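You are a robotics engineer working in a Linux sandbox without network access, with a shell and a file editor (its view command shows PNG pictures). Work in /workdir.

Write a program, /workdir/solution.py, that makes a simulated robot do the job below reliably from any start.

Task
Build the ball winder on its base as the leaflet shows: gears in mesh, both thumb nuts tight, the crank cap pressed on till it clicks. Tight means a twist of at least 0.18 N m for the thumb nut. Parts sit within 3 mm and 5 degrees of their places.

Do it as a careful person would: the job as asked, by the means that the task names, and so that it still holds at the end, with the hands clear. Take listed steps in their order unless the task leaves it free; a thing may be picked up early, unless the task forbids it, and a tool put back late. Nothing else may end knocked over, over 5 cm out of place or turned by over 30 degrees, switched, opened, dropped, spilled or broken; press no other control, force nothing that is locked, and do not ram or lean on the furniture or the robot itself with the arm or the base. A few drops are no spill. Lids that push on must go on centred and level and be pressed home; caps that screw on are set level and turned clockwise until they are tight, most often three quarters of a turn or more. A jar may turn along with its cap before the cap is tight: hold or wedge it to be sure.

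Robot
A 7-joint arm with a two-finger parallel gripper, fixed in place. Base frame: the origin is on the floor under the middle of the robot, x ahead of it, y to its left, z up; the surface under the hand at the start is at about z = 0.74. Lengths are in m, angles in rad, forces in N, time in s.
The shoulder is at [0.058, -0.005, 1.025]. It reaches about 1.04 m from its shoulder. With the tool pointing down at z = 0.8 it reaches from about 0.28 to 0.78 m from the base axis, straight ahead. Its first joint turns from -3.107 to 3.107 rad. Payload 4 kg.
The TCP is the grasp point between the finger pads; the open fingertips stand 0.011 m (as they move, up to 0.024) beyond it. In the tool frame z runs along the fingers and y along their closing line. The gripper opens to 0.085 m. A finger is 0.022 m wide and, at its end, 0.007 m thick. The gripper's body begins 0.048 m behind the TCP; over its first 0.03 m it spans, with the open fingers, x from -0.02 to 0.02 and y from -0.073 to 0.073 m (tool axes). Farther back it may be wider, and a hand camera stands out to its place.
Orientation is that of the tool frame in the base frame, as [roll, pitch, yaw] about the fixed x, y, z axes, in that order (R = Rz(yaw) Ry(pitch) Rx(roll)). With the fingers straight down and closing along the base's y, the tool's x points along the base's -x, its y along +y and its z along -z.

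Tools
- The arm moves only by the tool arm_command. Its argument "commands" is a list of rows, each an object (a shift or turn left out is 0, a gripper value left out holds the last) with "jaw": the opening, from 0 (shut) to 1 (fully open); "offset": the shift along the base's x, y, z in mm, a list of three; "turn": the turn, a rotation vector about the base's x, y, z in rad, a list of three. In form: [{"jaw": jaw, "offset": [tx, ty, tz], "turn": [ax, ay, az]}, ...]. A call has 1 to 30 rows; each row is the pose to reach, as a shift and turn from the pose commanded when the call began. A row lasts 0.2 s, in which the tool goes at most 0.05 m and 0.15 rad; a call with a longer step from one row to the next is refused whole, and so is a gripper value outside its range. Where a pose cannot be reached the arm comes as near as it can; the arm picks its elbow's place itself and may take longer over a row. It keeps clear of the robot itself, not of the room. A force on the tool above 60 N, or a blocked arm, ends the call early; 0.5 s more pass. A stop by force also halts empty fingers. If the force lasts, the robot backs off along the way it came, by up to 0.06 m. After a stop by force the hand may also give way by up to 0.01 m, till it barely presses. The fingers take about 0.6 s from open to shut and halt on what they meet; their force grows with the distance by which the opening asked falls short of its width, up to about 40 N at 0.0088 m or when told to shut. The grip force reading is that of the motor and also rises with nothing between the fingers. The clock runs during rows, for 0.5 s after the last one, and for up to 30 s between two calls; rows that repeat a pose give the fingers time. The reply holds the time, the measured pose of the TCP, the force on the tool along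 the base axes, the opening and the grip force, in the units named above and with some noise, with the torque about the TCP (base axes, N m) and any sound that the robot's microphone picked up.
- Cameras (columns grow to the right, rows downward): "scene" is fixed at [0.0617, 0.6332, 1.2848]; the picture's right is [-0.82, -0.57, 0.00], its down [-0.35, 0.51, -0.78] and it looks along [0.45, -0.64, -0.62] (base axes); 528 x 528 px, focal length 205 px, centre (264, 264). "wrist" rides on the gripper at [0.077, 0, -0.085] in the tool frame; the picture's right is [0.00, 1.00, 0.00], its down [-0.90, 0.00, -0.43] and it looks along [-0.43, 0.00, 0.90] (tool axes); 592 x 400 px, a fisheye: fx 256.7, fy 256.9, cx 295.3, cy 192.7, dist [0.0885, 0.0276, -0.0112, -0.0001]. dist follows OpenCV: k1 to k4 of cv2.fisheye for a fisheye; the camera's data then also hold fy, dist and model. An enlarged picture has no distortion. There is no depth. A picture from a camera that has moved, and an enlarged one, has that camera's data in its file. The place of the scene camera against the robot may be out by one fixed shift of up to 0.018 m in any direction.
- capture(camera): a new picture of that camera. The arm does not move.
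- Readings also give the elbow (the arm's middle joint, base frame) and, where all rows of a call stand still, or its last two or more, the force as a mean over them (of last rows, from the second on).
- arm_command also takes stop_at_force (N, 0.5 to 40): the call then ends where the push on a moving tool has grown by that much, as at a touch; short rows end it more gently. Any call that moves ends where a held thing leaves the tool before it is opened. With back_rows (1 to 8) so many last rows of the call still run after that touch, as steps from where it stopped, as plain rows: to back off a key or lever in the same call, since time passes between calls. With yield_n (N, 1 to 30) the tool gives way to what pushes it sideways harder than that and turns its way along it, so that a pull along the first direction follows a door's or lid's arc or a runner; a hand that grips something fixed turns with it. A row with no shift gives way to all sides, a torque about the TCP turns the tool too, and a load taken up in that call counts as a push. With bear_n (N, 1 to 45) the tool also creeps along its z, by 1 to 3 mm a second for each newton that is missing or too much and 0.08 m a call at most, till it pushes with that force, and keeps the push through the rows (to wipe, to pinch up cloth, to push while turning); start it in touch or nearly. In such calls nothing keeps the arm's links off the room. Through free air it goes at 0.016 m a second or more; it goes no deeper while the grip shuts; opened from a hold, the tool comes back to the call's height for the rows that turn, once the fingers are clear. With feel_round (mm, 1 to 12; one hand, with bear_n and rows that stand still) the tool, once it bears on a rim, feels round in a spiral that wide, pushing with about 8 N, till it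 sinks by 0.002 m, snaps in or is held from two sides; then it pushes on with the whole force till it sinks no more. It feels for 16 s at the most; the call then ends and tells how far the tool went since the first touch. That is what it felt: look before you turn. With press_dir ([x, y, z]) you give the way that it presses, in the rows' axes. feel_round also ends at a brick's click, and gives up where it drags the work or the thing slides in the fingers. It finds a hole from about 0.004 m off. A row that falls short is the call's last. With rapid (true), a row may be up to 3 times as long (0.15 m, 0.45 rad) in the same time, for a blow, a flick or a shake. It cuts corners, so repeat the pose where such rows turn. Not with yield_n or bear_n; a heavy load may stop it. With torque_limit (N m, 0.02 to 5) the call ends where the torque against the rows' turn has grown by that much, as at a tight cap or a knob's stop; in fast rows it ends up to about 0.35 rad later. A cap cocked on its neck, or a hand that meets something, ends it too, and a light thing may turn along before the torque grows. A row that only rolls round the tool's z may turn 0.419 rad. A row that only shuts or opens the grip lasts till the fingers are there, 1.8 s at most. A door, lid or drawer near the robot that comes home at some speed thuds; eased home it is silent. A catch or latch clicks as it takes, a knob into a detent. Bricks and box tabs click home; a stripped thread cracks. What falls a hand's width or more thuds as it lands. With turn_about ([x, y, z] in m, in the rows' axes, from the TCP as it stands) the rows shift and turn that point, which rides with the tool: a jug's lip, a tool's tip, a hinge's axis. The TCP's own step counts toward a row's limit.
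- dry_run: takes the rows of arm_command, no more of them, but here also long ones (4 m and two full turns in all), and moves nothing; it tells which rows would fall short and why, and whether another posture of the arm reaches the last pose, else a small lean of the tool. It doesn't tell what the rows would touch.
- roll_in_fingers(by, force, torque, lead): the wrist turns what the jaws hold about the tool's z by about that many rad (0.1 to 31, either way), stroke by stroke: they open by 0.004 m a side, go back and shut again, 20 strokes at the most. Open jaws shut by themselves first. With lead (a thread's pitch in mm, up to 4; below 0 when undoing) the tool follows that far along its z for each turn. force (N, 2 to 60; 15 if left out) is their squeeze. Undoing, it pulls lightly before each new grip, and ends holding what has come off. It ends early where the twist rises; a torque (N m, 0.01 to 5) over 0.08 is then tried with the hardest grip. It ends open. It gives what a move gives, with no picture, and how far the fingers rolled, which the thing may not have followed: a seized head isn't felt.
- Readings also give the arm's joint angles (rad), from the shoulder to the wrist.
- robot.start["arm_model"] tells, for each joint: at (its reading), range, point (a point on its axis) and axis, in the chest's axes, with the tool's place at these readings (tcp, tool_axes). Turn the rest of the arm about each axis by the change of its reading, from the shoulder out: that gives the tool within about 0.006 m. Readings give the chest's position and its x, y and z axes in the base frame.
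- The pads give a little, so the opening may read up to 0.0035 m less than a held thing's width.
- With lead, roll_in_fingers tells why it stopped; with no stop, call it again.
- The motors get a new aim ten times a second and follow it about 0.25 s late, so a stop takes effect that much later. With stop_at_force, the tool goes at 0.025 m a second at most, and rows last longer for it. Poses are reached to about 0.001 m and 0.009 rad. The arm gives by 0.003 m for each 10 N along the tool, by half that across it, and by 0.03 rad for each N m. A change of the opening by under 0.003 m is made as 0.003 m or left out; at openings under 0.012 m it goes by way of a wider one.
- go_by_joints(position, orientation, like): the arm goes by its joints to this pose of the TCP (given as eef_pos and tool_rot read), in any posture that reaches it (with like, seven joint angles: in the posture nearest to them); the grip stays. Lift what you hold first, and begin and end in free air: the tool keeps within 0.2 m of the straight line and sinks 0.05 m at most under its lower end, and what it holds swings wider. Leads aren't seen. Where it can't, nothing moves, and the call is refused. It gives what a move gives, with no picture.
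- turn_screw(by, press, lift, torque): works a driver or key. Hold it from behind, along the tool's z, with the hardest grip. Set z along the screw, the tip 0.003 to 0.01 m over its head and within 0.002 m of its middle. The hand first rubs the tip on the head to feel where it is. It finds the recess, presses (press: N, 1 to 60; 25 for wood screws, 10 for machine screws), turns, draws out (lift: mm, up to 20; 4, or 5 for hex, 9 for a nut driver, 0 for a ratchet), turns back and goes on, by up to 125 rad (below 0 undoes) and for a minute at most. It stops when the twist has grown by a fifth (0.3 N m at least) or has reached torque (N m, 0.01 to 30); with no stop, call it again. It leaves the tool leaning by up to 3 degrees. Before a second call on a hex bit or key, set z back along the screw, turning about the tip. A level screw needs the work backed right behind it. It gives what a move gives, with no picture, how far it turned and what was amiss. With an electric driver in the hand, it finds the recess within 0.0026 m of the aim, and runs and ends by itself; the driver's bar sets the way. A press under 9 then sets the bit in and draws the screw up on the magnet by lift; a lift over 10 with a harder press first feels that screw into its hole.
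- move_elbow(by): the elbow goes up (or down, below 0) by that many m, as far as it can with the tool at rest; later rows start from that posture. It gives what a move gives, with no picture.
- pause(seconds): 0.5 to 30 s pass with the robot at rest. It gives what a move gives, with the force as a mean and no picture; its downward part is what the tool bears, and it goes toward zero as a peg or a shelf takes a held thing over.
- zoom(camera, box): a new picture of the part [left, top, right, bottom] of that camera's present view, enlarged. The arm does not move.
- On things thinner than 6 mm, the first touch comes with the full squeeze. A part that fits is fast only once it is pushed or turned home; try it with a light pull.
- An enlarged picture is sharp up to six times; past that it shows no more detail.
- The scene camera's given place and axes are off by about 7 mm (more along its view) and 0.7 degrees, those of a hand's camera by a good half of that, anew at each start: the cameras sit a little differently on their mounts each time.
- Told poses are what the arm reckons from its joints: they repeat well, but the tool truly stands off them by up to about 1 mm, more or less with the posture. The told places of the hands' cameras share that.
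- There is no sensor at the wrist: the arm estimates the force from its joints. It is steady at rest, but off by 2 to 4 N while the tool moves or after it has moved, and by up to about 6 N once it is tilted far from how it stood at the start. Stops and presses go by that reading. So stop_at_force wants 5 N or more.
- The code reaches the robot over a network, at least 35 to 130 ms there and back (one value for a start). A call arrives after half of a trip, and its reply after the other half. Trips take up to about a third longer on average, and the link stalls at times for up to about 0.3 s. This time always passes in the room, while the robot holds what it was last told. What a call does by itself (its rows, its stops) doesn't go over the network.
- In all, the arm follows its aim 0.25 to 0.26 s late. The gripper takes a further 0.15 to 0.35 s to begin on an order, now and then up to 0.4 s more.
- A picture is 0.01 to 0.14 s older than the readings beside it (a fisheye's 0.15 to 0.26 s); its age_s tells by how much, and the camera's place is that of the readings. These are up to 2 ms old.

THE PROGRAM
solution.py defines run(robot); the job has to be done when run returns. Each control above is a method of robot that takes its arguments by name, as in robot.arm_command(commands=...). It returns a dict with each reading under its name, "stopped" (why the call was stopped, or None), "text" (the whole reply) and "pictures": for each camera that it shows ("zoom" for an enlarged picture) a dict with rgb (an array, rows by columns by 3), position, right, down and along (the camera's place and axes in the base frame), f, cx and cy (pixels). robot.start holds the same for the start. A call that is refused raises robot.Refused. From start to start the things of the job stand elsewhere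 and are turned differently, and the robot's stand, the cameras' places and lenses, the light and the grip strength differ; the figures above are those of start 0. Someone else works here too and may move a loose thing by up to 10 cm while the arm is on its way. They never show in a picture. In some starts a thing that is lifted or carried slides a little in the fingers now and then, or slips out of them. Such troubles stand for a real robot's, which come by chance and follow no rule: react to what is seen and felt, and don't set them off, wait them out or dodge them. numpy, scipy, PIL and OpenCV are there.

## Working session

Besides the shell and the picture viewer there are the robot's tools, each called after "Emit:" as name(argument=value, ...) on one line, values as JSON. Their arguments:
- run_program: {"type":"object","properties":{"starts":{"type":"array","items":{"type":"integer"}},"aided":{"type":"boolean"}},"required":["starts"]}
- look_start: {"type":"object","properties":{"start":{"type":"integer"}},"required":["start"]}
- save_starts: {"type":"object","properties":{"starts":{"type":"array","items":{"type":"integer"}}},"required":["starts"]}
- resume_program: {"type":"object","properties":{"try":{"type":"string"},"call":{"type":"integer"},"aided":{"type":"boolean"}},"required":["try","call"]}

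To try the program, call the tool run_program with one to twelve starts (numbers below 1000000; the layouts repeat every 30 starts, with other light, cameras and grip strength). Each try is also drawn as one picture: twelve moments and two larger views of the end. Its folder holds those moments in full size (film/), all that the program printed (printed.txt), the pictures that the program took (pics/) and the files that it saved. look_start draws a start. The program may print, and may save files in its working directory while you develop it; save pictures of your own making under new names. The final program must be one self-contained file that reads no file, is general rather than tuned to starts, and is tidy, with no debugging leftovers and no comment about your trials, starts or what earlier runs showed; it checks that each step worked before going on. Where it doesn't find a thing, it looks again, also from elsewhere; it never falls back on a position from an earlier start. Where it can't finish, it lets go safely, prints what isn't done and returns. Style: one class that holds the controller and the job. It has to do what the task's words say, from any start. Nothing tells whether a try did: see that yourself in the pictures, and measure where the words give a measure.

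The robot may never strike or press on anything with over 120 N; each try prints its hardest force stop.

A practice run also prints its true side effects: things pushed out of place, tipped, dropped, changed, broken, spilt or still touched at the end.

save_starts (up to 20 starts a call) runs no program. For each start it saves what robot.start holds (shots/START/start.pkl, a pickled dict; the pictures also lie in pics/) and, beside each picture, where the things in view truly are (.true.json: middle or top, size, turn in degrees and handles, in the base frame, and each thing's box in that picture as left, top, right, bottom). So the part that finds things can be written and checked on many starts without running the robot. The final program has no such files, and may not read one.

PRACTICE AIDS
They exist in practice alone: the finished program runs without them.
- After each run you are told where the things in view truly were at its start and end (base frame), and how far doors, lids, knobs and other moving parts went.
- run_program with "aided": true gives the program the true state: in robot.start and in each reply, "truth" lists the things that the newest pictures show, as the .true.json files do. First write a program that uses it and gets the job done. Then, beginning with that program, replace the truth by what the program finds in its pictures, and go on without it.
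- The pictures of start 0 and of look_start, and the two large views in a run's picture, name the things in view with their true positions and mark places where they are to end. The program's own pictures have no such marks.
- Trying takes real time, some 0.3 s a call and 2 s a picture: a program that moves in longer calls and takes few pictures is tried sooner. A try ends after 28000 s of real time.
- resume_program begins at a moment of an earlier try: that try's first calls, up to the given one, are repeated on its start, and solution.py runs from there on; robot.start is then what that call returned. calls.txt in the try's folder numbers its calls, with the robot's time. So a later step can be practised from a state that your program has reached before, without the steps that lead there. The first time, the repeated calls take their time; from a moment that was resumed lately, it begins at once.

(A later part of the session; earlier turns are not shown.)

```bash
cd /workdir && cat src/b_vision.py
```

```text
# ---------------------------------------------------------------- pictures

def make_view(picture, mount, opening):
    """A picture of the hand's camera, with the pose of the tool and of the camera on its true mount."""
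    told = pose(1000 * np.asarray(picture["position"]))
    told[:3, :3] = Rotation.from_matrix(np.column_stack([picture[k] for k in ("right", "down", "along")])).as_matrix()
    tool = told @ inv(TOLD_MOUNT)
    rgb = picture["rgb"].astype(np.float32)
    return Record(rgb=rgb, tone=cv2.GaussianBlur(np.log(rgb + 25), (0, 0), 0.9), tool=tool, camera=tool @ mount,
                  opening=opening, lens=lens_of(picture), size=rgb.shape[1::-1], edge_maps=None)


def lens_of(picture):
    return Record(focal=np.array([picture["f"], picture.get("fy", picture["f"])]),
                  centre=np.array([picture["cx"], picture["cy"]]), bend=picture.get("dist"))


def bent(lens, angle):
    return angle * np.polyval([*lens.bend[::-1], 1], angle * angle)


def to_pixels(lens, q):
    """Pixels of points given in the camera's frame."""
    if lens.bend is None:
        return q[..., :2] / np.maximum(q[..., 2:], 1e-3) * lens.focal + lens.centre
    r = np.hypot(q[..., 0], q[..., 1]) + 1e-9
    angle = np.minimum(np.arctan2(r, q[..., 2]), 1.45)
    return q[..., :2] * (bent(lens, angle) / r)[..., None] * lens.focal + lens.centre


def project(view, points):
    return to_pixels(view.lens, apply(inv(view.camera), points))


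def on_level(view, pixel, z):
    """The point at height z that a pixel shows, or None above the horizon."""
    d = (np.asarray(pixel) - view.lens.centre) / view.lens.focal
    ray = np.array([*d, 1.0])
    if view.lens.bend is not None:
        angles = np.linspace(0, 1.45, 300)
        angle = np.interp(norm(d), bent(view.lens, angles), angles)
        ray = np.array([*(d / (norm(d) + 1e-9) * np.sin(angle)), np.cos(angle)])
    ray, eye = view.camera[:3, :3] @ ray, view.camera[:3, 3]
    return eye + ray * (z - eye[2]) / ray[2] if ray[2] < -0.25 * norm(ray) else None


def in_frame(view, pixels, margin=4):
    return ((pixels > margin) & (pixels < np.array(view.size) - margin)).all(axis=-1)


def grown(mask, by):
    return cv2.dilate(mask.astype(np.uint8), cv2.getStructuringElement(cv2.MORPH_ELLIPSE, (2 * by + 1,) * 2)) > 0


def stencil(view, hulls, T):
    """The pixels that convex pieces at the pose T cover."""
    mask = np.zeros(view.size[::-1], np.uint8)
    for hull in hulls:
        pixels = np.clip(project(view, apply(T, hull)), -2000, 2000)
        cv2.fillConvexPoly(mask, cv2.convexHull(np.round(8 * pixels).astype(np.int32)), 1, shift=3)
    return mask > 0


def cover_of(view, solids, T):
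    return stencil(view, [skin([s], 15.0) for s in solids], T)


# ---------------------------------------------------------------- finding things by colour and outline

def sort_colours(view):
    """Masks of the kit's colours, judged against the table nearby; 'open' is what can be judged."""
    log = np.log(cv2.GaussianBlur(view.rgb, (0, 0), 0.6) + 8)
    red, blue, light = log[..., 0] - log[..., 1], log[..., 2] - log[..., 1], log[..., 1]
    free = ~grown(cover_of(view, finger_solids(view.opening) + PALM, view.tool), 6)
    if view.lens.bend is not None:
        v, u = np.indices(light.shape)
        free &= np.hypot(u - view.lens.centre[0], v - view.lens.centre[1]) < 315
    greenness = -(red + blue)
    lit = free & (light > 3.8)
    greenish = lit & (greenness > 0.75 * np.percentile(greenness[lit], 90)) & (red < 0)
    if not greenish.any():
        greenish = lit
    table = lit & (np.hypot(red - np.median(red[greenish]), blue - np.median(blue[greenish])) < 0.08)

    def against_table(x):
        sums = cv2.resize(np.dstack([x * table, table]).astype(np.float32), None, fx=1 / 8, fy=1 / 8, interpolation=cv2.INTER_AREA)
        sums = cv2.GaussianBlur(sums, (0, 0), 4) + 0.002 * sums.mean(axis=(0, 1)) + 1e-9
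        return x - cv2.resize(sums[..., 0] / sums[..., 1], view.size)

    red, blue, light = against_table(red), against_table(blue), against_table(light)
    table = free & (np.hypot(red, blue) < 0.09)
    solid = cv2.morphologyEx(table.astype(np.uint8), cv2.MORPH_OPEN, np.ones((7, 7), np.uint8))
    count, labels, stats, _ = cv2.connectedComponentsWithStats(solid)
    areas = stats[1:, cv2.CC_STAT_AREA]
    top = np.zeros_like(solid)
    if count > 1:
        wide = np.isin(labels, 1 + np.flatnonzero(areas > 0.05 * areas.max()))
        cv2.fillConvexPoly(top, cv2.convexHull(cv2.findNonZero(wide.astype(np.uint8))), 1)
    plain = (red > 0.05) & (red < 0.3)
    return {"open": free & (top > 0), "table": table,
            "white": plain & (red > 0.09) & (blue > -0.06) & (blue < 0.17) & (light > -0.12),
            "grey": (red > 0.03) & (red < 0.24) & (blue > 0.15) & (blue < 0.4) & (light > -0.85),
            "black": (red < 0.3) & (blue < 0.32) & ((red > 0.07) & (blue > 0.05) & (light < -0.2)
                                                   | (red > -0.05) & (blue > 0.03) & (light < -0.6)),
            "red": (red > 0.3) & (blue > -0.3 - 0.1 * red) & ((red > 0.5) | (light > -0.1)),
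            "yellow": (red > 0.14) & (red < 0.7) & (blue < -0.24),
            "blue": (red < -0.08) & (blue > 0.28),
            "green": (red < -0.2) & (blue < 0.02)}


def match_outline(view, colours, kind, T, reach):
    """Slides a part's outline over its colour, up to reach pixels. Gives a score up to 1 and the pose."""
    form = SHAPES[kind]
    inner = stencil(view, form.painted, T)
    if inner.sum() < 12:
        return -1.0, T
    band = int(np.clip(np.sqrt(inner.sum()) / 8, 2, 6))
    x, y, w, h = cv2.boundingRect(inner.astype(np.uint8))
    pad = band + 1 + reach

    def cut(mask, margin):
        return np.pad(mask, pad)[y + pad - margin:y + h + pad + margin, x + pad - margin:x + w + pad + margin]

    inner = cut(inner, band + 1)
    outer = grown(inner, band + 1) & ~grown(inner, 1)

    def share(mask, area):
        window = cut(mask & colours["open"], pad).astype(np.float32)
        return cv2.matchTemplate(window, area.astype(np.float32), cv2.TM_CCORR) / area.sum()

    colour = colours[form.colour]
    seen_in, seen_out = share(colours["open"], inner), share(colours["open"], outer)
    score = share(colour, inner) / (seen_in + 0.02) - share(colour, outer) / (seen_out + 0.02)
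    score *= np.minimum(1, 0.45 + 0.7 * seen_in) * np.minimum(1, 0.4 + 1.2 * share(colours["table"], outer) / (seen_out + 0.02))
    row, column = np.unravel_index(score.argmax(), score.shape)
    middle = apply(T, form.middle)
    found = on_level(view, project(view, middle) + (column - reach, row - reach), middle[2])
    return (-1.0, T) if found is None else (float(score.max()), nudged(T, found - middle))


def find_outlines(view, colours, kind, stances, turns):
    """All places where a part may be, in any of the stances (poses at the origin) and turns: (score, pose)."""
    form = SHAPES[kind]
    mask = (colours[form.colour] & colours["open"]).astype(np.uint8)
    mask = cv2.morphologyEx(mask, cv2.MORPH_OPEN, np.ones((3, 3), np.uint8))
    _, _, stats, centres = cv2.connectedComponentsWithStats(cv2.morphologyEx(mask, cv2.MORPH_CLOSE, np.ones((3, 3), np.uint8)))
    step, found = 2 * PI / turns, []
    for (_, _, w, h, area), centre in zip(stats[1:], centres[1:]):
        options = []
        for stance in stances:
            middle = on_level(view, centre, apply(stance, form.middle)[2])
            if middle is None or area < 10:
                continue
            poses = [nudged(stance, turn=(0, 0, k * step)) for k in range(turns)]
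            poses = [nudged(T, middle - apply(T, form.middle)) for T in poses]
            expected = stencil(view, form.painted, poses[0]).sum()
            if 0.25 * expected < area < 4 * expected:
                reach = 3 + max(w, h) // 3
                options += [match_outline(view, colours, kind, T, reach) for T in poses]
        if options:
            score, T = max(options, key=lambda o: o[0])
            for fine in (step / 2, step / 4, step / 8) if turns > 1 else (0,):
                middle = apply(T, form.middle)
                poses = [nudged(T, turn=(0, 0, a)) for a in {-fine, 0, fine}]
                score, T = max((match_outline(view, colours, kind, nudged(P, middle - apply(P, form.middle)), 4)
                                for P in poses), key=lambda o: o[0])
            found.append((score, T))
    return sorted(found, key=lambda o: -o[0])


def find_parts(view, known, kinds):
    """The loose parts that a view shows outside the known things, and the pixels that show bare table."""
    colours = sort_colours(view)
    for thing in known:
        colours["open"] &= ~grown(stencil(view, SHAPES[thing.kind].hulls, thing.pose), 2)
    bare, found = colours["open"] & colours["table"], []
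    for group in (["plate"], ["cone"], ["large", "crank"], ["middle", "nut"], ["small"], ["guide"], ["spacer", "cap"]):
        options = []
        for kind in set(group) & set(kinds):
            stance = pose((0, 0, TABLE + (REST_HEIGHT if kind == "plate" else 0)))
            turns = 36 if kind == "plate" else 16 if kind == "crank" else 1
            options += [(score, kind, T) for score, T in find_outlines(view, colours, kind, [stance], turns)]
        taken = np.zeros_like(bare)
        for score, kind, T in sorted(options, key=lambda o: -o[0]):
            cover = stencil(view, SHAPES[kind].hulls, T)
            if score > 0.35 and (cover & taken).sum() < 0.4 * cover.sum():
                found.append(Record(kind=kind, pose=T, score=score, sure=False))
                taken |= grown(cover | (kind == "plate") & stencil(view, SHAPES["rest"].hulls, T @ pose((0, 0, -REST_HEIGHT))), 2)
        colours["open"] &= ~taken
    return found, bare


# ---------------------------------------------------------------- fitting a part's edges

def visible_edges(view, form, T, blockers):
    """A part's edges that the view shows, in the part's frame. blockers: (solids, pose, margin)."""
    eye = view.camera[:3, 3]
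    edges = np.vstack(form.edges(apply(inv(T), eye)))
    edges = edges[in_frame(view, project(view, apply(T, edges[:, :3])))]
    for solids, B, margin in [(form.opaque, T, -0.25)] + blockers:
        edges = edges[~hidden(solids, apply(inv(B) @ T, edges[:, :3]), apply(inv(B), eye), margin)]
    return edges


def pixels_and_normals(view, T, edges):
    pixels = project(view, apply(T, edges[:, :3]))
    along = project(view, apply(T, edges[:, :3] + 0.1 * edges[:, 3:])) - pixels
    return pixels, along[:, ::-1] * (1, -1) / (norm(along, axis=1, keepdims=True) + 1e-9)


def contrast_across(view, pixels, normals, reach):
    """The contrast along each normal, every half pixel out to reach."""
    offsets = np.arange(-reach - 1, reach + 1.25, 0.5)
    profile = 0
    for side in (-1.5, 0, 1.5):
        places = (pixels + side * normals[:, ::-1] * (1, -1))[:, None] + normals[:, None] * offsets[:, None]
        profile = profile + cv2.remap(view.tone, places.astype(np.float32), None, cv2.INTER_LINEAR,
                                      borderMode=cv2.BORDER_REPLICATE)
    return offsets[2:-2], norm(profile[:, 4:] - profile[:, :-4], axis=2) / 6


def pair_edges(view, T, edges, reach):
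    """For each edge point the picture's edge nearby: its pixel, its normal and a weight (0 for none)."""
    pixels, normals = pixels_and_normals(view, T, edges)
    offsets, contrast = contrast_across(view, pixels, normals, reach)
    before, here, after = contrast[:, :-2], contrast[:, 1:-1], contrast[:, 2:]
    merit = ((here >= before) & (here > after) & (here > 0.012)) * np.sqrt(here) * np.exp(-(offsets[1:-1] / reach) ** 2)
    best = (np.arange(len(edges)), merit.argmax(axis=1))
    a, b, c = before[best], here[best], after[best]
    shift = offsets[1:-1][best[1]] + 0.25 * np.clip((a - c) / np.minimum(a - 2 * b + c, -1e-9), -1, 1)
    return pixels + normals * shift[:, None], normals, (merit[best] > 0) * np.minimum(b / 0.05, 1)


def solve(misfit, x, sigma, weights, scale):
    """One robust Gauss-Newton step on x, which a prior of width sigma draws to zero."""
    at_x = misfit(x)
    slopes = np.column_stack([(misfit(x + 0.01 * s) - at_x) / 0.01 for s in np.diag(sigma)])
    step = np.zeros(len(x))
    for k in range(8):
        w = 0.25 * weights / (1 + ((at_x + slopes @ step) / (scale * (3 if k < 2 else 1))) ** 2) ** 2
        step = -np.linalg.solve(slopes.T @ (slopes * w[:, None]) + np.eye(len(x)), slopes.T @ (w * at_x) + x / sigma)
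    return x + step * sigma


def edge_maps(view):
    """For each of twelve directions, how much the picture looks like an edge across it."""
    if view.edge_maps is None:
        du, dv = (cv2.Sobel(view.tone, cv2.CV_32F, *order, scale=0.125) for order in ((1, 0), (0, 1)))
        uu, uv, vv = (du * du).sum(axis=2), (du * dv).sum(axis=2), (dv * dv).sum(axis=2)
        maps = []
        for c, s in ((np.float32(np.cos(a)), np.float32(np.sin(a))) for a in np.arange(12) * PI / 12):
            contrast = np.sqrt(np.maximum(c * c * uu + 2 * c * s * uv + s * s * vv, 0))
            merit = contrast / (contrast + 0.03)
            maps.append(merit - 0.5 * cv2.blur(merit, (11, 11)))
        view.edge_maps = np.array(maps)
    return view.edge_maps


def search_edges(view, form, poses, shifts, blockers):
    """The pose, out of poses and shifts of them, whose edges meet most contrast. Gives (score, pose)."""
    best = (-1.0, poses[0])
    far = (shifts ** 2).sum(axis=1)
    for T in poses:
        edges = visible_edges(view, form, T, blockers)
        if len(edges) < 20:
            continue
        points = apply(T, edges[:, :3])
        pixels, normals = pixels_and_normals(view, T, edges)
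        slopes = np.array([project(view, points + axis) - pixels for axis in np.eye(3)])
        u, v = (np.clip(pixels[:, k] + 0.5 + shifts @ slopes[..., k], 0, view.size[k] - 1).astype(int) for k in (0, 1))
        directions = np.round(np.arctan2(normals[:, 1], normals[:, 0]) * 12 / PI).astype(int) % 12
        scores = edge_maps(view)[directions, v, u].mean(axis=1) - 0.04 * far / (far.max() + 1e-9)
        if scores.max() > best[0]:
            best = (float(scores.max()), nudged(T, shifts[scores.argmax()]))
    return best


def locate(view, form, poses, shifts, sigma, blockers, axes=np.eye(3)):
    """Searches and then fits a part's edges. Gives (share of edges met, pose)."""
    _, T = search_edges(view, form, poses, shifts, blockers)
    sigma = np.multiply(sigma, [1, 1, 1, 1, 1, form.period is not None])
    share, T = fit_edges(view, form, T, sigma, blockers, axes)
    if form.teeth and form.period == PI / 2:
        by_teeth = [T @ upright((0, 0, 0), 2 * PI * k / form.teeth) for k in range(form.teeth // 4)]
        share, T = fit_edges(view, form, search_edges(view, form, by_teeth, np.zeros((1, 3)), blockers)[1], sigma, blockers, axes)
    return share, T


def grid(step, *spans):
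    """Shifts on a grid; each span is a vector out to which it goes both ways."""
    lines = [np.linspace(-1, 1, 2 * int(np.ceil(norm(s) / step)) + 1) for s in spans]
    return np.stack(np.meshgrid(*lines), axis=-1).reshape(-1, len(spans)) @ np.array(spans, float)


def fit_edges(view, form, T, sigma, blockers, axes=np.eye(3)):
    """Refines a pose; sigma bounds its shift and turn along axes. Gives (share of edges met, pose)."""
    sigma, x = np.maximum(sigma, 1e-5), np.zeros(6)

    def placed(x):
        return nudged(T, axes @ x[:3], axes @ x[3:])

    for reach in (4, 3, 2, 2):
        edges = visible_edges(view, form, placed(x), blockers)
        if len(edges) < 20:
            return 0.0, T
        targets, normals, weights = pair_edges(view, placed(x), edges, reach)

        def misfit(x):
            return ((project(view, apply(placed(x), edges[:, :3])) - targets) * normals).sum(axis=1)

        x = solve(misfit, x, sigma, weights, 0.35 * reach)
    return float(np.mean((abs(misfit(x)) < 1) & (weights > 0))), placed(x)


def fit_mount(views, bases):
    """The camera's true mount and the base's pose, from views with the base's pose as each shows it."""
    middle = np.array([*np.mean([T[:2, 3] for T in bases], axis=0), TABLE + BASE_HEIGHT])
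    heading = np.angle(sum(np.exp(1j * yaw_of(T)) for T in bases))
    x, sigma = np.zeros(10), np.array([5, 5, 5, 0.01, 0.01, 0.01, 10, 10, 0.5, 0.05])

    def unpack(x):
        return nudged(TOLD_MOUNT, x[:3], x[3:6]), upright(middle + x[6:9], heading + x[9])

    for number, reach in enumerate((2, 2, 6, 4, 3, 2, 2)):
        pairs = []
        for view, base in zip(views, bases):
            if number > 1:
                view.camera, base = view.tool @ unpack(x)[0], unpack(x)[1]
            edges = visible_edges(view, SHAPES["base"], base, [(finger_solids(view.opening), view.tool, 5)])
            pairs.append((view, edges, *pair_edges(view, base, edges, reach)))

        def misfit(x):
            mount, base = unpack(x)
            return np.concatenate([
                ((to_pixels(view.lens, apply(inv(view.tool @ mount) @ base, edges[:, :3])) - targets) * normals).sum(axis=1)
                for view, edges, targets, normals, _ in pairs])

        weights = np.concatenate([pair[-1] for pair in pairs])
        x = solve(misfit, x, sigma, weights, 20 if number == 0 else 0.35 * reach)
    return (float(np.mean((abs(misfit(x)) < 1) & (weights > 0))), *unpack(x))
```

```bash
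cd /workdir && sed -n 1,330p src/c_job.py
```

```text
# ---------------------------------------------------------------- the job

class WinderBuilder:
    def __init__(self, robot):
        self.robot = robot
        self.reading = robot.start
        self.lens = lens_of(robot.start["pictures"]["wrist"])
        self.mount = TOLD_MOUNT
        self.aim = make_view(robot.start["pictures"]["wrist"], self.mount, FULL_OPENING).tool
        self.base = None
        self.fixed, self.loose, self.mistakes, self.taken_from = [], [], [], []
        self.mounted = {}
        self.load = None

    # ------------------------------------------------------------ moving

    def measured(self):
        turn = Rotation.from_euler("xyz", self.reading["tool_rot"]).as_rotvec()
        return pose(1000 * np.asarray(self.reading["eef_pos"]), turn)

    def opening(self):
        return 1000 * self.reading["gripper_width"]

    def follow(self, path, opening=None, step=40.0, settle=2, **options):
        """Moves the tool through the poses of path. Tells whether it got to the end."""
        poses = [T for A, B in zip([self.aim] + path, path) for T in between(A, B, step)] + path[-1:] * settle
        while poses:
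            count = 30 if max(norm(turn_between(self.aim, T)) for T in poses[:30]) < 2.9 else 20
            part, poses = poses[:count], poses[count:]
            jaw = {} if opening is None else {"jaw": float(np.clip(opening / FULL_OPENING, 0, 1))}
            rows = [{"offset": (T[:3, 3] - self.aim[:3, 3]).tolist(), "turn": turn_between(self.aim, T).tolist(), **jaw}
                    for T in part]
            self.reading = self.robot.arm_command(commands=rows, **options)
            self.aim, got = part[-1], self.measured()
            if self.reading["stopped"] or norm(got[:3, 3] - self.aim[:3, 3]) > 12:
                self.aim = got
                return False
        return True

    def polar(self):
        """The tool's polar figures, with the roll counted the way the last joint is wound."""
        figures, joint = to_polar(self.aim), self.reading["joint angles"][-1]
        if abs(figures[3]) > ROLL_LIMIT:
            figures[3] = joint + wrap(figures[3] - joint)
        return figures

    def go(self, path, opening=None, **options):
        """Follows a path through free air."""
        if not self.follow(path, opening, **options):
            raise RuntimeError(f"the arm stopped on its way: {self.reading['stopped']}")

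    def straighten_elbow(self, slack):
        """Brings the elbow up if the upper arm has rolled by more than slack, which keeps the joints off their ends."""
        if abs(self.reading["joint angles"][2]) > slack:
            self.reading = self.robot.move_elbow(by=0.2)
            self.aim = self.measured()
            say('elbow', self.reading["joint angles"])

    def set_jaws(self, opening):
        self.follow([self.aim], opening)

    def shift(self, by, turn=0.0, **options):
        return self.follow([nudged(self.aim, by, (0, 0, turn))], **options)

    def gaps(self, T, opening, things):
        """How far the hand at T, with its load, stays from each thing nearby and from the table."""
        solids = hand_solids(opening)
        gaps = [lowest_point(solids, T) - TABLE]
        for thing in things:
            points = apply(inv(T) @ thing.pose, SHAPES[thing.kind].skin)
            points = points[(abs(points[:, 0]) < 150) & (abs(points[:, 1]) < 100) & (points[:, 2] < 60)]
            if len(points):
                gaps.append(gap_to(solids, points).min())
        return np.array(gaps)

    def travel(self, target, opening=None):
        """Goes up, over everything on the table, and down to the target."""
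        a, b = self.polar(), to_polar(target)
        below = 30 if self.load is None else max(30, self.load.hold[2, 3] + 12)
        things, width = self.fixed + self.loose, max(self.opening(), opening or 0)
        for rise, inner in ((0, 900), (0, 560), (40, 900), (40, 520), (90, 520), (160, 440), (220, 400)):
            top = max(TABLE + CLEAR_HEIGHT + below + rise, min(a[2], b[2]))
            corners = [np.array([min(f[0], r), f[1], max(f[2], top), *f[3:]]) for f, r in ((a, 999), (a, inner), (b, inner), (b, 999))]
            over = [T for f, g in zip(corners, corners[1:]) if norm(g - f) > 1e-3 for T in swing(f, g)]
            if all(self.gaps(T, width, things).min() > 12 and self.load_gap(T, things) > 8 for T in over[:-1]):
                break
        up = swing(a, corners[0]) + [within_reach(from_polar(*corners[0]))] if corners[0][2] > a[2] + 1 else []
        down = over[-1:] + swing(corners[-1], b) if corners[-1][2] > b[2] + 1 else []
        self.go(up + over + down or [target], opening)

    def load_gap(self, T, things):
        if self.load is None:
            return np.inf
        frame = inv(T @ self.load.hold)
        return min(gap_to(SHAPES[self.load.kind].solids, apply(frame @ t.pose, SHAPES[t.kind].skin[::3])).min() for t in things)

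    def rise(self, by, opening=None):
        self.go([within_reach(T) for T in between(self.aim, nudged(self.aim, by * UP), 20)], opening)

    # ------------------------------------------------------------ looking

    def view_of(self, picture):
        view = make_view(picture, self.mount, self.opening())
        self.aim = nudged(self.aim, 0.5 * (view.tool - self.aim)[:3, 3], 0.5 * turn_between(self.aim, view.tool))
        return view

    def capture(self):
        return self.view_of(self.robot.capture(camera="wrist")["pictures"]["wrist"])

    def zoom(self, points, least=100):
        """An enlarged picture of the points."""
        pixels = to_pixels(self.lens, apply(inv(self.aim @ self.mount), points))
        low, high = np.clip([pixels.min(axis=0), pixels.max(axis=0)], 0, (592, 400))
        half = int(np.clip((high - low).max() / 2 + 10, least / 2, 190))
        u, v = np.clip((low + high) / 2, half, (592 - half, 400 - half)).astype(int).tolist()
        return self.view_of(self.robot.zoom(camera="wrist", box=[u - half, v - half, u + half, v + half])["pictures"]["zoom"])

    def zoom_on(self, kind, T):
        return self.zoom(apply(T, SHAPES[kind].skin))

    def zoom_under(self, kind, T):
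        """An enlarged picture of a part and of what lies under it."""
        points = apply(T, SHAPES[kind].skin)
        return self.zoom(np.vstack([points, points - 45 * UP]), 200)

    def blockers(self, view, T, things):
        """What may hide a part at T: the fingers and the things near it."""
        near = [t for t in things if SHAPES[t.kind].solids and norm(t.pose[:2, 3] - T[:2, 3]) < 160]
        return [(finger_solids(view.opening) + PALM, view.tool, 0.8)] + [(SHAPES[t.kind].solids, t.pose, -0.3) for t in near]

    def look_down(self, radius, bearing):
        """A picture from high above; further out, the hand is higher and leans outward."""
        height, tilt = np.interp(radius, (420, 660), (225, 255)), np.interp(radius, (420, 660), (8, 20))
        self.go(swing(self.polar(), np.array([radius, bearing, TABLE + height, 0, tilt * DEG, 0])), FULL_OPENING)
        self.straighten_elbow(0.25)
        return self.capture()

    def calibrate(self, guess):
        """Measures the base from several sides, which also tells how the camera sits on the hand."""
        views, bases = [], []
        for x, height, roll in ((0, 220, 0), (90, 135, 45), (-90, 135, 135), (0, 220, 145), (90, 135, -135), (-90, 135, -45)):
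            radius, bearing = to_polar(guess @ pose((x, 0, 0)))[:2]
            self.go(swing(self.polar(), np.array([radius, bearing, TABLE + height, roll * DEG, 0, 0])))
            view = self.zoom_on("base", guess)
            turns = np.arange(-2, 2.1) if bases else np.add.outer((0, 180), np.arange(-5, 5.1)).ravel()
            fingers = [(finger_solids(view.opening), view.tool, 5)]
            share, T = locate(view, SHAPES["base"], turned(guess, turns * DEG), grid(1.0, (24, 0, 0), (0, 24, 0)),
                              [3, 3, 3, 0.005, 0.005, 0.02], fingers)
            if not bases:
                if share < 0.6:
                    return False
                guess = upright((*T[:2, 3], TABLE + BASE_HEIGHT), yaw_of(T))
            views.append(view)
            bases.append(T)
        share, self.mount, self.base = fit_mount(views, bases)
        say('mount', share, self.mount[:3, 3] - TOLD_MOUNT[:3, 3], 1000 * turn_between(TOLD_MOUNT, self.mount), self.base[:3, 3], yaw_of(self.base))
        self.rise(120)
        return share > 0.6

    def find_base(self):
        stance = [pose((0, 0, TABLE + BASE_HEIGHT))]
        for bearing in (0, -45, 45, -90, 90, -20, 20):
            view = self.look_down(500, bearing * DEG)
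            for score, guess in find_outlines(view, sort_colours(view), "base", stance, 36)[:1]:
                if score > 0.7 and self.calibrate(guess):
                    self.fixed.append(Record(kind="base", pose=self.base))
                    return
        raise RuntimeError("the base was not found")

    def find_leaflet(self):
        """The leaflet stands behind the base; the hand has to keep clear of it."""
        guess = self.base @ pose((0, 190, -BASE_HEIGHT))
        for radius in (660, 600, 540):
            view = self.look_down(radius, to_polar(self.base)[1])
            score, T = search_edges(view, SHAPES["leaflet"], turned(guess, np.arange(-10, 10.1) * DEG), grid(2.5, (90, 0, 0), (0, 70, 0)), [])
            if score > 0.4:
                self.fixed.append(Record(kind="leaflet", pose=T))
                self.note(view)
                return

    def survey(self, variant=0):
        """Looks over the whole table from two arcs; each variant from other places."""
        middle = to_polar(self.base)[1] + (0, 14, -14)[variant % 3] * DEG
        near, far = ((410, 660), (470, 700), (380, 600))[variant % 3]
        self.rise(max(TABLE + 200 - self.aim[2, 3], 0))
        for radius, offset in ((far, 0), (far, 33), (near, 36), (near, 0), (near, -36), (far, -33))[0 if self.mounted or variant else 1:]:
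            self.note(self.look_down(radius, middle + offset * DEG))
        say('map', [(t.kind, t.pose[:2, 3].round().tolist(), round(t.score, 2)) for t in self.loose])

    def note(self, view):
        """Brings the list of loose parts up to date with what a view shows."""
        wanted = [kind for kind, pin, _ in STEPS if (kind, pin) not in self.mounted]
        found, bare = find_parts(view, self.fixed, wanted)
        for thing in found:
            thing.score *= 0.6 ** sum(kind == thing.kind and norm(p - thing.pose[:2, 3]) < 15 for kind, p in self.mistakes)
        kept = []
        for old in self.loose:
            cover = stencil(view, SHAPES[old.kind].painted, old.pose)
            if cover.sum() < 12 or bare[cover].mean() < 0.75:
                old.score *= 0.99
                kept.append(old)
        self.loose = []
        for thing in sorted(kept + found, key=lambda t: -t.score - t.sure):
            room = sum(map(wanted.count, alike(thing.kind))) - sum(t.kind in alike(thing.kind) for t in self.loose)
            if room > 0 and not any(overlap(thing, other) for other in self.loose):
                self.loose.append(thing)

    def examine(self, thing):
        """Measures a loose part from close by, which also tells a spacer from the cap."""
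        view = self.zoom_on(thing.kind, thing.pose)
        blockers = self.blockers(view, thing.pose, [t for t in self.fixed + self.loose if t is not thing])
        fits = []
        for kind in alike(thing.kind):
            poses = turned(thing.pose, np.multiply(TURNS_TO_TRY.get(kind, [0]), DEG))
            fits.append((*locate(view, SHAPES[kind], poses, grid(0.4, (12, 0, 0), (0, 12, 0)), [2, 2, 0, 0, 0, 0.1], blockers), kind))
        share, T, kind = max(fits, key=lambda f: f[0])
        say('examine', kind, [round(f[0], 2) for f in fits], T[:3, 3], round(yaw_of(T) / DEG, 1), 'moved', (T - thing.pose)[:2, 3])
        if share < 0.35:
            self.mistakes.append((thing.kind, thing.pose[:2, 3]))
            self.loose.remove(thing)
            return False
        thing.kind, thing.pose, thing.sure = kind, T, True
        return True

    # ------------------------------------------------------------ planning grips

    def goals(self, kind, pin, height):
        """The poses in which a part may sit in its place, the leaflet's own first."""
        x, y = PINS[pin][:2] if pin else (0, 0)
        seat = self.base @ pose((x, y, height))
        if kind == "plate":
            return [seat]
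        if kind == "guide":
            return turned(seat, (PI / 2, -PI / 2))
        if kind == "large":
            return turned(seat, np.arange(4) * PI / 2)
        if kind == "crank":
            square = wrap(yaw_of(self.mounted["large", "large"].pose) - yaw_of(seat), PI / 2)
            return turned(seat, [square - PI / 2])
        if kind in AXLES:
            driver = AXLES[AXLES.index(kind) - 1]
            phase = wrap((yaw_of(self.mounted[driver, driver].pose) - yaw_of(seat) - PI) * SHAPES[driver].teeth)
            return turned(seat, (PI - phase + 2 * PI * np.arange(SHAPES[kind].teeth)) / SHAPES[kind].teeth)
        return turned(seat, np.arange(24) * PI / 12)

    def crowding(self, T, opening, things):
        """A cost that grows as the hand comes near things on its way down to T; infinite where it would touch."""
        if not reachable(T):
            return np.inf
        gaps = self.gaps(T, opening, things)
        if gaps.min() < 1.2 or self.gaps(within_reach(nudged(T, 45 * UP)), opening, things).min() < 2:
            return np.inf
        return (np.maximum(9 - gaps, 0) ** 2).sum() + 2 * to_polar(T)[3] ** 2

    def best_goal(self, kind, grip, goals, things):
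        costs = [self.crowding(goal @ grip, GRIPS[kind][0] + 10, things) for goal in goals]
        return min(costs), goals[int(np.argmin(costs))]

    def grips(self, thing, stances):
        """The ways to take a part as it lies, best first: (cost, pose of the tool in the part's frame, opening)."""
        kind, others = thing.kind, [t for t in self.fixed + self.loose if t is not thing]
        headings = (0, PI) if kind in ("plate", "crank") else np.arange(24) * PI / 12
        options = []
        for heading, (tilt, cant, aside) in product(headings, stances):
            grip = grip_pose(kind, heading, tilt * DEG, cant * DEG, aside)
            awkward = tilt * (0.5 + abs(to_polar(thing.pose @ grip)[3])) + 4 * abs(cant) + 5 * abs(aside)
            for spare in (12, 6):
                opening = GRIPS[kind][0] + spare
                cost = self.crowding(thing.pose @ grip, opening, others) + awkward + 3 * (12 - spare)
                if cost < np.inf and gap_to(hand_solids(opening), apply(inv(grip), SHAPES[kind].skin)).min() > 0.8:
                    options.append((cost + 40 * (kind == "crank" and heading == 0), grip, opening))
        return sorted(options, key=lambda o: o[0])

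    def plan_grip(self, thing, goals):
        """A grip with which a part can go straight to its place, or else one to fetch it nearer."""
        others = [t for t in self.fixed + self.loose if t is not thing]
        direct = []
        for cost, grip, opening in self.grips(thing, MOUNTING.get(thing.kind, STRAIGHT)):
            if direct and cost > min(d[0] for d in direct) or len(direct) > 2 and len(goals) > 2:
                break
            direct.append((cost + self.best_goal(thing.kind, grip, goals, others)[0], grip, opening))
        for options, straight in ((direct, True), (None, False)):
            options = self.grips(thing, FETCHING) if options is None else options
            for cost, grip, opening in sorted(options, key=lambda o: o[0])[:1]:
                if cost < np.inf:
                    return Record(grip=grip, opening=opening, direct=straight)
        raise RuntimeError(f"there is no room to grip the {thing.kind}")

    # ------------------------------------------------------------ taking and putting

    def hover_over(self, thing, plan):
        T = thing.pose @ plan.grip
        return within_reach(nudged(T, (TABLE + CLEAR_HEIGHT + 30 - T[2, 3]) * UP))

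    def approach(self, kind, goals):
        """Brings the hand over a loose part of this kind, with the part measured and a grip planned."""
        for attempt in range(5):
            options = [t for t in self.loose if t.kind == kind or t.kind in alike(kind) and not t.sure]
            if not options:
                self.survey(attempt)
                continue
            thing = min(options, key=lambda t: (t.kind != kind, to_polar(t.pose)[0]))
            self.travel(self.hover_over(thing, self.plan_grip(thing, goals)), FULL_OPENING)
            self.note(self.capture())
            seen = [t for t in self.loose if t.kind in alike(kind) and norm((t.pose - thing.pose)[:2, 3]) < 25]
            if seen and self.examine(seen[0]) and seen[0].kind == kind:
                return seen[0], self.plan_grip(seen[0], goals)
        raise RuntimeError(f"no {kind} was found")

    def take(self, thing, plan):
        kind, form, target = thing.kind, SHAPES[thing.kind], thing.pose @ plan.grip
        say('take', kind, to_polar(target) / [1, DEG, 1, DEG, DEG, DEG], plan.opening, plan.direct)
        self.travel(self.hover_over(thing, plan), plan.opening)
        clear = max(TABLE + form.height + 40 - target[2, 3], 30)
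        self.go([within_reach(T) for T in between(nudged(target, (self.aim[2, 3] - target[2, 3]) * UP), nudged(target, clear * UP), 30)], settle=0)
        if not self.follow([target], stop_at_force=8):
            raise RuntimeError(f"the fingers met something at the {kind}")
        self.set_jaws(0)
        say('width', self.opening(), self.reading['grip_force'])
        if not -5 < self.opening() - GRIPS[kind][0] < 2:
            raise RuntimeError(f"the fingers did not close on the {kind}")
        self.loose.remove(thing)
        self.taken_from.append(thing.pose[:2, 3])
        view = self.zoom_under(kind, thing.pose)
        turns = np.arange(-6, 6.1) * DEG if form.period else [0]
        share, T = locate(view, form, turned(thing.pose, turns), grid(0.2, (2.5, 0, 0), (0, 2.5, 0)), [1, 1, 0.3, 0, 0, 0.05],
                          self.blockers(view, thing.pose, []))
        self.load = Record(kind=kind, hold=inv(view.tool) @ T, share=share, width=self.opening())
```

```bash
cd /workdir && sed -n 331,900p src/c_job.py; cat src/z_dev.py mk.sh mkres.py dev.py slips.py
```

```text
        say('held', round(share, 2), self.load.hold[:3, 3], 'planned', inv(plan.grip)[:3, 3], 'turn', turn_between(inv(plan.grip), self.load.hold) / DEG)
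        if kind == "plate":
            self.fixed.append(Record(kind="rest", pose=thing.pose @ pose((0, 0, -REST_HEIGHT))))

    def check_load(self):
        """Looks at the part in the hand and corrects how it is held."""
        load, form = self.load, SHAPES[self.load.kind]
        if self.opening() < load.width - 4:
            raise RuntimeError(f"the {load.kind} has left the fingers")
        view = self.zoom_under(load.kind, self.aim @ load.hold)
        prior, axes = view.tool @ load.hold, view.tool[:3, :3]
        blockers = self.blockers(view, prior, [])
        spin = 0.02 * bool(form.period)
        poses = [prior @ upright((0, 0, 0), a * DEG) for a in ((0, -1.5, 1.5, -3, 3, -4.5, 4.5) if form.period else [0])]
        share, T = locate(view, form, poses, grid(0.2, 0.4 * axes[:, 0]), [0.5, 0.5, 0, 0, 0, spin], blockers)
        pads = apply(view.tool, (0, 0, fingertip(load.width) - 8))
        poses = [pose(pads) @ pose(turn=axes[:, 1] * a) @ pose(-pads) @ T for a in np.arange(-16, 17, 2) * DEG]
        _, slid = search_edges(view, form, poses, grid(0.4, 6 * axes[:, 0], 10 * axes[:, 2]), blockers)
        slid_share, slid = fit_edges(view, form, slid, [2, 0.5, 3, 0.01, 0.05, spin], blockers, axes)
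        say('load', round(load.share, 2), round(share, 2), axes.T @ (T - prior)[:3, 3], round(turn_between(prior, T)[2] / DEG, 1), '| free', round(slid_share, 2), axes.T @ (slid - prior)[:3, 3], axes.T @ turn_between(prior, slid) / DEG)
        if share < load.share - 0.15 and slid_share > share + 0.1:
            T, load.share = slid, slid_share
        load.hold = inv(view.tool) @ T
        return view

    def sight_winder(self, view, kind, T):
        """How far the winder seems shifted in a view past a part at T: the arm's reckoning errs with its posture."""
        marks = joined([t for t in self.fixed if t.kind in ("base", "plate")])
        blockers = self.blockers(view, T, self.fixed + self.loose) + [(SHAPES[kind].solids, T, 1)]
        share, seen = locate(view, marks, [pose()], grid(0.2, (2.5, 0, 0), (0, 2.5, 0)), [1, 1, 0, 0, 0, 0], blockers)
        say('sight', round(share, 2), seen[:3, 3])
        return seen[:3, 3] * (share > 0.45)

    def foot_height(self):
        return (self.measured() @ self.load.hold)[2, 3]

    def bring_over(self, goal, clearance):
        """Holds the load square over a goal, clearance above it."""
        load, above = self.load, nudged(goal, clearance * UP)
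        if norm((self.aim @ load.hold - above)[:2, 3]) > 8:
            self.travel(above @ inv(load.hold))
        elif norm((self.aim @ load.hold - above)[:3, 3]) > 3:
            self.shift((above - self.aim @ load.hold)[2, 3] * UP)
        for _ in range(3):
            view = self.check_load()
            wanted = nudged(above, self.sight_winder(view, load.kind, view.tool @ load.hold)) @ inv(load.hold)
            shift, turn = (wanted - view.tool)[:3, 3], turn_between(view.tool, wanted)
            say('align', shift, turn * 1000)
            if norm(shift[:2]) < 0.3 and norm(turn) < 0.006:
                break
            self.go([nudged(self.aim, shift, turn)])
            if norm(shift[:2]) < 1 and norm(turn) < 0.012:
                break

    def lower(self, level, force=8):
        """Lowers the load until its foot is at level or it meets something. Tells how much is left."""
        start = self.aim
        self.shift((level - 1.2 - self.foot_height()) * UP, stop_at_force=force, step=1.6, settle=0)
        self.aim = nudged(start, (self.aim - start)[2, 3] * UP)
        left = self.foot_height() - level
        say('lower', round(left, 1), self.reading['wrist_force'], (self.reading['stopped'] or '')[:30])
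        if self.opening() < self.load.width - 4:
            raise RuntimeError(f"the {self.load.kind} has left the fingers")
        return left

    def let_go(self, rise):
        self.set_jaws(self.load.width + 10)
        self.load = None
        self.rise(rise)

    def free_spot(self, kind, grip):
        """A pose on the bare table, between the places where things stood, that the hand reaches from straight above."""
        things, spots = self.fixed + self.loose, []
        points = np.vstack([apply(t.pose, SHAPES[t.kind].skin[::4])[:, :2] for t in things])
        sides = ConvexHull(np.vstack([points, self.taken_from])).equations
        for radius, bearing in product(range(400, 691, 20), to_polar(self.base)[1] + np.arange(-50, 51, 2) * DEG):
            p = from_polar(radius, bearing, TABLE, 0)[:3, 3]
            if (sides @ (*p[:2], 1)).max() < -10:
                spots.append((min(norm(points - p[:2], axis=1).min(), 75) - 0.06 * norm(p - self.aim[:3, 3]), p))
        for _, p in sorted(spots, key=lambda s: -s[0])[:40]:
            options = turned(pose(p), np.arange(24) * PI / 12)
            options = [T for T in options if kind != "crank" or abs(to_polar(T @ grip_pose(kind, PI))[3]) < 2]
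            cost, spot = self.best_goal(kind, grip, options, things)
            if cost < np.inf:
                return spot
        raise RuntimeError(f"there is no room to put the {kind} down")

    def put_down(self):
        kind = self.load.kind
        spot = self.free_spot(kind, inv(self.load.hold))
        self.bring_over(spot, 20)
        self.lower(spot[2, 3], 6)
        self.let_go(SHAPES[kind].height + 10)
        self.loose.append(Record(kind=kind, pose=spot, score=1.0, sure=True))

    def feel_round(self, radius):
        """Presses the load lightly on what stopped it and circles, so that it can drop over an edge."""
        start = self.aim
        spiral = [(radius * t * np.cos(5 * PI * t), radius * t * np.sin(5 * PI * t), -1.5) for t in np.linspace(0, 1, 27) ** 0.7]
        self.follow([nudged(start, p) for p in spiral + [(0, 0, -1.5)]], settle=0)

    def twist(self, angle):
        """Lifts the load a little and turns it about its own axis."""
        part = self.aim @ self.load.hold
        self.go([nudged(self.aim, 2.5 * UP), nudged(part, 2.5 * UP, (0, 0, angle)) @ inv(self.load.hold)], settle=1)

    def seat(self, goal, entry):
        """Lowers the load onto its pin; entry is how far above the goal it meets the pin."""
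        kind = self.load.kind
        self.bring_over(goal, entry + 20)
        self.bring_over(goal, entry + 4)
        for attempt in range(12):
            left = self.lower(goal[2, 3], 6 if attempt < 2 else 10)
            if left < 1.5:
                return
            if kind == "cone" and left < 17 and attempt != 6:
                self.twist(18 * DEG)
            elif kind == "crank" and left < 14:
                self.twist((-1) ** attempt * (attempt + 1) * 4 * DEG)
            elif kind in AXLES and left < 10:
                self.twist((-1) ** attempt * (attempt + 1) * 0.4 * PI / SHAPES[kind].teeth)
            elif attempt % 2 == 0:
                self.feel_round(1.2 + 0.2 * attempt)
            else:
                self.bring_over(goal, left + 4)
        raise RuntimeError(f"the {kind} does not go home")

    def spin(self, angle, step=0.4, **options):
        """Rolls the tool about its own axis, clockwise from above if below zero. Tells whether it got to the end."""
        axis, count = -self.aim[:3, 2], int(abs(angle) / step) + 1
        rows = [{"turn": (axis * angle * min(k / count, 1)).tolist()} for k in range(1, count + 3)]
        self.reading = self.robot.arm_command(commands=rows, **options)
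        self.aim = self.measured() if self.reading["stopped"] else nudged(self.aim, turn=axis * angle)
        return not self.reading["stopped"]

    def free_arc(self, T, opening):
        """The rolls between which the hand at T can turn without touching anything."""
        figures, things = to_polar(T), self.fixed + self.loose
        ends = []
        for sense in (-1, 1):
            roll = figures[3]
            while sense * roll < 100 * DEG and self.gaps(from_polar(*figures[:3], roll + sense * 0.1), opening, things).min() > 2:
                roll += sense * 0.1
            ends.append(roll)
        return ends

    def screw_down(self, goal):
        """Turns the nut down its stud, stroke by stroke, till it is tight."""
        opening, (radius, bearing, height) = self.load.width + 8, to_polar(self.aim)[:3]
        last, first = self.free_arc(nudged(self.aim, -THREAD_LENGTH * UP), opening)
        if first - last < 0.5:
            raise RuntimeError("there is no room to turn the nut")
        wound, whole = 0.0, 2 * PI * THREAD_LENGTH / THREAD_PITCH
        self.shift(-0.8 * UP)
        while wound < 1.6 * whole:
            start = self.polar()[3]
            seated = not self.spin(last - start, torque_limit=0.3)
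            wound += start - self.polar()[3]
            say('stroke', round(wound, 1), self.reading['wrist_force'], self.reading['stopped'])
            self.set_jaws(opening)
            self.spin((max(self.polar()[3], min(first, last + 1.4)) if seated else first) - self.polar()[3])
            self.go([from_polar(radius, bearing, height - THREAD_LENGTH * min((wound + 2.5) / whole, 1), self.polar()[3])], settle=0)
            self.set_jaws(0)
            if seated and not self.spin(max(last - self.polar()[3], -1.4), step=0.1, torque_limit=0.45):
                say('tight', self.reading['stopped'])
                if "torque" in self.reading["stopped"]:
                    return
        raise RuntimeError("the nut does not get tight")

    def press_cap(self, goal):
        for force in (8, 20, 35):
            left = self.lower(goal[2, 3] - 3, force)
            say(' | '.join(l for l in self.reading['text'].split('\n') if not l.startswith(('chest','elbow','joint','grip','tool_rot'))))

    def confirm(self, kind, pin, goal):
        """Looks whether a part that was let go sits in its place."""
        view, form = self.zoom_under(kind, goal), SHAPES[kind]
        seat = nudged(goal, self.sight_winder(view, kind, goal))
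        turns = np.arange(-7, 7.1) * DEG if form.period else [0]
        share, T = locate(view, form, turned(seat, turns), grid(0.4, (0, 0, 10), (0.4, 0, 0), (0, 0.4, 0)),
                          [0.3, 0.3, 1, 0.003, 0.003, 0.05], self.blockers(view, goal, self.fixed))
        say('confirm', kind, round(share, 2), (T - seat)[:3, 3], round(turn_between(goal, T)[2] / DEG, 1))
        thing = Record(kind=kind, pose=upright(goal[:3, 3] + (T - seat)[:3, 3] * (1, 1, 0), yaw_of(T)))
        self.fixed.append(thing)
        self.mounted[kind, pin] = thing

    def fit_part(self, kind, pin, height):
        goals = self.goals(kind, pin, height)
        for _ in range(3):
            thing, plan = self.approach(kind, goals)
            self.take(thing, plan)
            if plan.direct:
                break
            self.put_down()
        _, goal = self.best_goal(kind, inv(self.load.hold), goals, self.fixed + self.loose)
        say('goal', to_polar(goal @ inv(self.load.hold)) / [1, DEG, 1, DEG, DEG, DEG])
        entry = PINS[pin or "large"][2] - height
        if kind == "nut":
            self.seat(nudged(goal, THREAD_LENGTH * UP), entry - THREAD_LENGTH)
            self.screw_down(goal)
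        elif kind == "cap":
            self.bring_over(goal, entry + 20)
            self.bring_over(goal, entry + 4)
            self.press_cap(goal)
        else:
            self.seat(goal, entry)
        goal = upright(goal[:3, 3], yaw_of(self.aim @ self.load.hold))
        self.let_go(max(SHAPES[kind].height - GRIPS[kind][1], entry) + 15)
        self.confirm(kind, pin, goal)

    def recover(self):
        """Gets the hand empty and clear after a step went wrong, and looks at what is under it."""
        if self.load is not None and self.opening() > self.load.width - 4:
            self.put_down()
        self.load = None
        self.set_jaws(min(self.opening() + 8, FULL_OPENING))
        self.rise(max(TABLE + 190 - self.aim[2, 3], 0))
        self.set_jaws(FULL_OPENING)
        self.note(self.capture())
        say('recovered', [(t.kind, t.pose[:2, 3].round().tolist(), round(t.score, 2)) for t in self.loose])

    def build(self):
        if self.base is None:
            self.find_base()
            self.find_leaflet()
            self.survey()
        for step in STEPS[len(self.mounted):]:
            say('==', *step)
            for attempt in range(3):
                try:
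                    self.fit_part(*step)
                    break
                except RuntimeError as trouble:
                    say('TROUBLE', trouble)
                    if 'was found' in str(trouble):
                        raise
                    self.recover()
            else:
                raise RuntimeError('gave up')
        self.rise(60)


def run(robot):
    WinderBuilder(robot).build()


import pickle as _pickle, time as _time, traceback as _tb
np.set_printoptions(precision=2, suppress=True, linewidth=200)
_run = run
NOTES = {}


def say(*a):
    print(f'[{TAP.n}]', *[round(x, 3) if isinstance(x, float) else x for x in a], file=_OUT, flush=True)
    import sys
    me = sys._getframe(1).f_locals.get('self') or sys._getframe(1).f_globals.get('self')
    if me is not None:
        NOTES.update(mount=me.mount, base=me.base)
        NOTES[TAP.n] = _pickle.dumps({k: v for k, v in vars(me).items() if k not in ('robot', 'reading')} | {'reading': {k: v for k, v in me.reading.items() if k != 'pictures'}})


_OUT = open('say.txt', 'w')


class _Tap:
    def __init__(s, robot):
        s._r, s.start, s.Refused, s.log, s.n = robot, robot.start, robot.Refused, [], 0
        s.last = robot.start

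    def __getattr__(s, name):
        def call(**kw):
            r = getattr(s._r, name)(**kw)
            s.n += 1
            if 'eef_pos' in r: s.last = r
            rec = {k: v for k, v in r.items() if k != 'pictures'}
            rec.update(name=name, kw=kw, n=s.n, opening=1000 * s.last['gripper_width'], pictures=r.get('pictures'))
            s.log.append(rec)
            return r
        return call


def run(robot):
    tap = _Tap(robot)
    globals()['TAP'] = tap
    t0 = _time.process_time()
    try:
        if 'RESUME' in globals():
            import base64
            w = WinderBuilder.__new__(WinderBuilder)
            vars(w).update(_pickle.loads(base64.b64decode(RESUME)), robot=tap)
            tap.last = w.reading
            exec(RESUME_CODE, globals() | {'self': w})
        else:
            _run(tap)
    except SystemExit:
        pass
    except Exception:
        print(_tb.format_exc(), file=_OUT, flush=True); print(_tb.format_exc().strip().split('\n')[-1][:150])
    print('cpu', round(_time.process_time() - t0), 'calls', tap.n, 'time', tap.last.get('time'))
    for rec in tap.log:
        for p in (rec['pictures'] or {}).values():
            p['rgb'] = cv2.imencode('.png', p['rgb'])[1]
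    _pickle.dump((tap.log, globals().get('NOTES')), open('log.pkl', 'wb'))
#!/bin/sh
cd /workdir; cat src/a_geometry.py src/b_vision.py src/c_job.py > solution.py
[ "$1" = final ] || cat src/z_dev.py >> solution.py
python -c "import ast;ast.parse(open('/workdir/solution.py').read())" && wc -l solution.py
import sys,pickle,base64,os
run,n=sys.argv[1],int(sys.argv[2]); code=sys.stdin.read() if len(sys.argv)>3 else 'self.build()'
os.system('/workdir/mk.sh')
notes=pickle.load(open(f'/workdir/runs/{run}/log.pkl','rb'))[1]
open('/workdir/solution.py','a').write(f"RESUME={base64.b64encode(notes[n])!r}\nRESUME_CODE={code!r}\n")
import pickle,json,glob,os,time
exec(open('/workdir/src/a_geometry.py').read()+open('/workdir/src/b_vision.py').read())
from montage import montage
np.set_printoptions(precision=2,suppress=True,linewidth=200)
TRUE={'large gear':'large','middle gear':'middle','small gear':'small','bridge plate':'plate','spacer':'spacer','crank':'crank','winding cone':'cone','yarn guide':'guide','thumb nut':'nut','crank cap':'cap','leaflet':'leaflet'}
def bgr(v): return cv2.cvtColor(v.rgb.astype(np.uint8),cv2.COLOR_RGB2BGR)
def truth(s):
    T={}
    for c in('scene','wrist'):
        for x in json.load(open(f'/workdir/shots/{s}/pics/000_{c}.true.json'))['things']:
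            if x['name'] in TRUE: T[(TRUE[x['name']],tuple(x['centre']))]=x
    return [(k[0],np.array(k[1])*1000,x['yaw']) for k,x in T.items()]
def load(run):
    log,notes=pickle.load(open(f'/workdir/runs/{run}/log.pkl','rb'))
    for r in log:
        for p in (r['pictures'] or {}).values(): p['rgb']=cv2.imdecode(p['rgb'],1)
    return log,notes
def vw(r,mount): return make_view(list(r['pictures'].values())[0],mount,r['opening'])
def truths(log):
    T={}
    for r in log:
        t=r.get('truth') or []
        if isinstance(t,dict): t=[x for v in t.values() if isinstance(v,list) for x in v]
        for x in t:
            if x['name'] in TRUE: T[(TRUE[x['name']],tuple(x['centre']))]=x
    return [(k[0],np.array(k[1])*1000,x['yaw']) for k,x in T.items()]
def draw(im,v,kind,T,col=(0,255,255),blockers=[]):
    e=visible_edges(v,SHAPES[kind] if isinstance(kind,str) else kind,T,blockers)
    for p in project(v,apply(T,e[:,:3])): cv2.circle(im,(int(p[0]*8+0.5),int(p[1]*8+0.5)),4,col,-1,shift=3)
    return im
def state(notes,n):
    k=max(k for k in notes if isinstance(k,int) and k<=n); return Record(**pickle.loads(notes[k]))
def blockers_of(v,T,things):
    near=[t for t in things if SHAPES[t.kind].solids and norm(t.pose[:2,3]-T[:2,3])<160]
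    return [(finger_solids(v.opening)+PALM,v.tool,0.8)]+[(SHAPES[t.kind].solids,t.pose,-0.3) for t in near]
def show(run,calls,cols=4,scale=0.6,gain=1.0):
    log,n=load(run); ims=[]
    for c in calls:
        v=vw(log[c-1],n['mount']); im=np.clip(bgr(v)*gain,0,255).astype(np.uint8); s=state(n,c)
        if s.load is not None: draw(im,v,s.load.kind,v.tool@s.load.hold,blockers=blockers_of(v,v.tool,[]))
        cv2.putText(im,str(c),(4,24),0,0.8,(0,255,255),2); ims.append(im)
    montage(ims,'/tmp/m.png',cols,scale)
from dev import *
import sys
for run in sys.argv[1:]:
    log,n=load(run)
    for i,r in enumerate(log):
        if r.get('stopped') and 'left the tool' in r['stopped']:
            s=state(n,r['n']-1)
            if s.load is None: continue
            kind=s.load.kind
            prev=[q for q in log[:i] if 'eef_pos' in q]
            shut=[q for q in prev if q['name']=='arm_command' and q['kw']['commands'][0].get('jaw')==0][-1]
            row=int(r['stopped'].split('row ')[1].split(':')[0])
            offs=[np.round(c['offset']).astype(int).tolist() for c in r['kw']['commands'][max(row-3,0):row]]
            p=np.array(r['eef_pos'])*1000
            seen=None
            for q in log[i:i+12]:
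                t=[x for x in (q.get('truth') or []) if TRUE.get(x['name'])==kind]
                if t and q['pictures']:
                    t=min(t,key=lambda x:norm(np.array(x['centre'][:2])*1000-p[:2])); seen=(t['centre'],t['tilt']); break
            print(run,r['n'],kind,'t',r['time'],'since grip',round(r['time']-shut['time'],1),'row',row,offs,'tcp',p.round(),'grip',prev[-1]['grip_force'],[l for l in r['text'].split('\n') if 'heard' in l],'->',seen)
```

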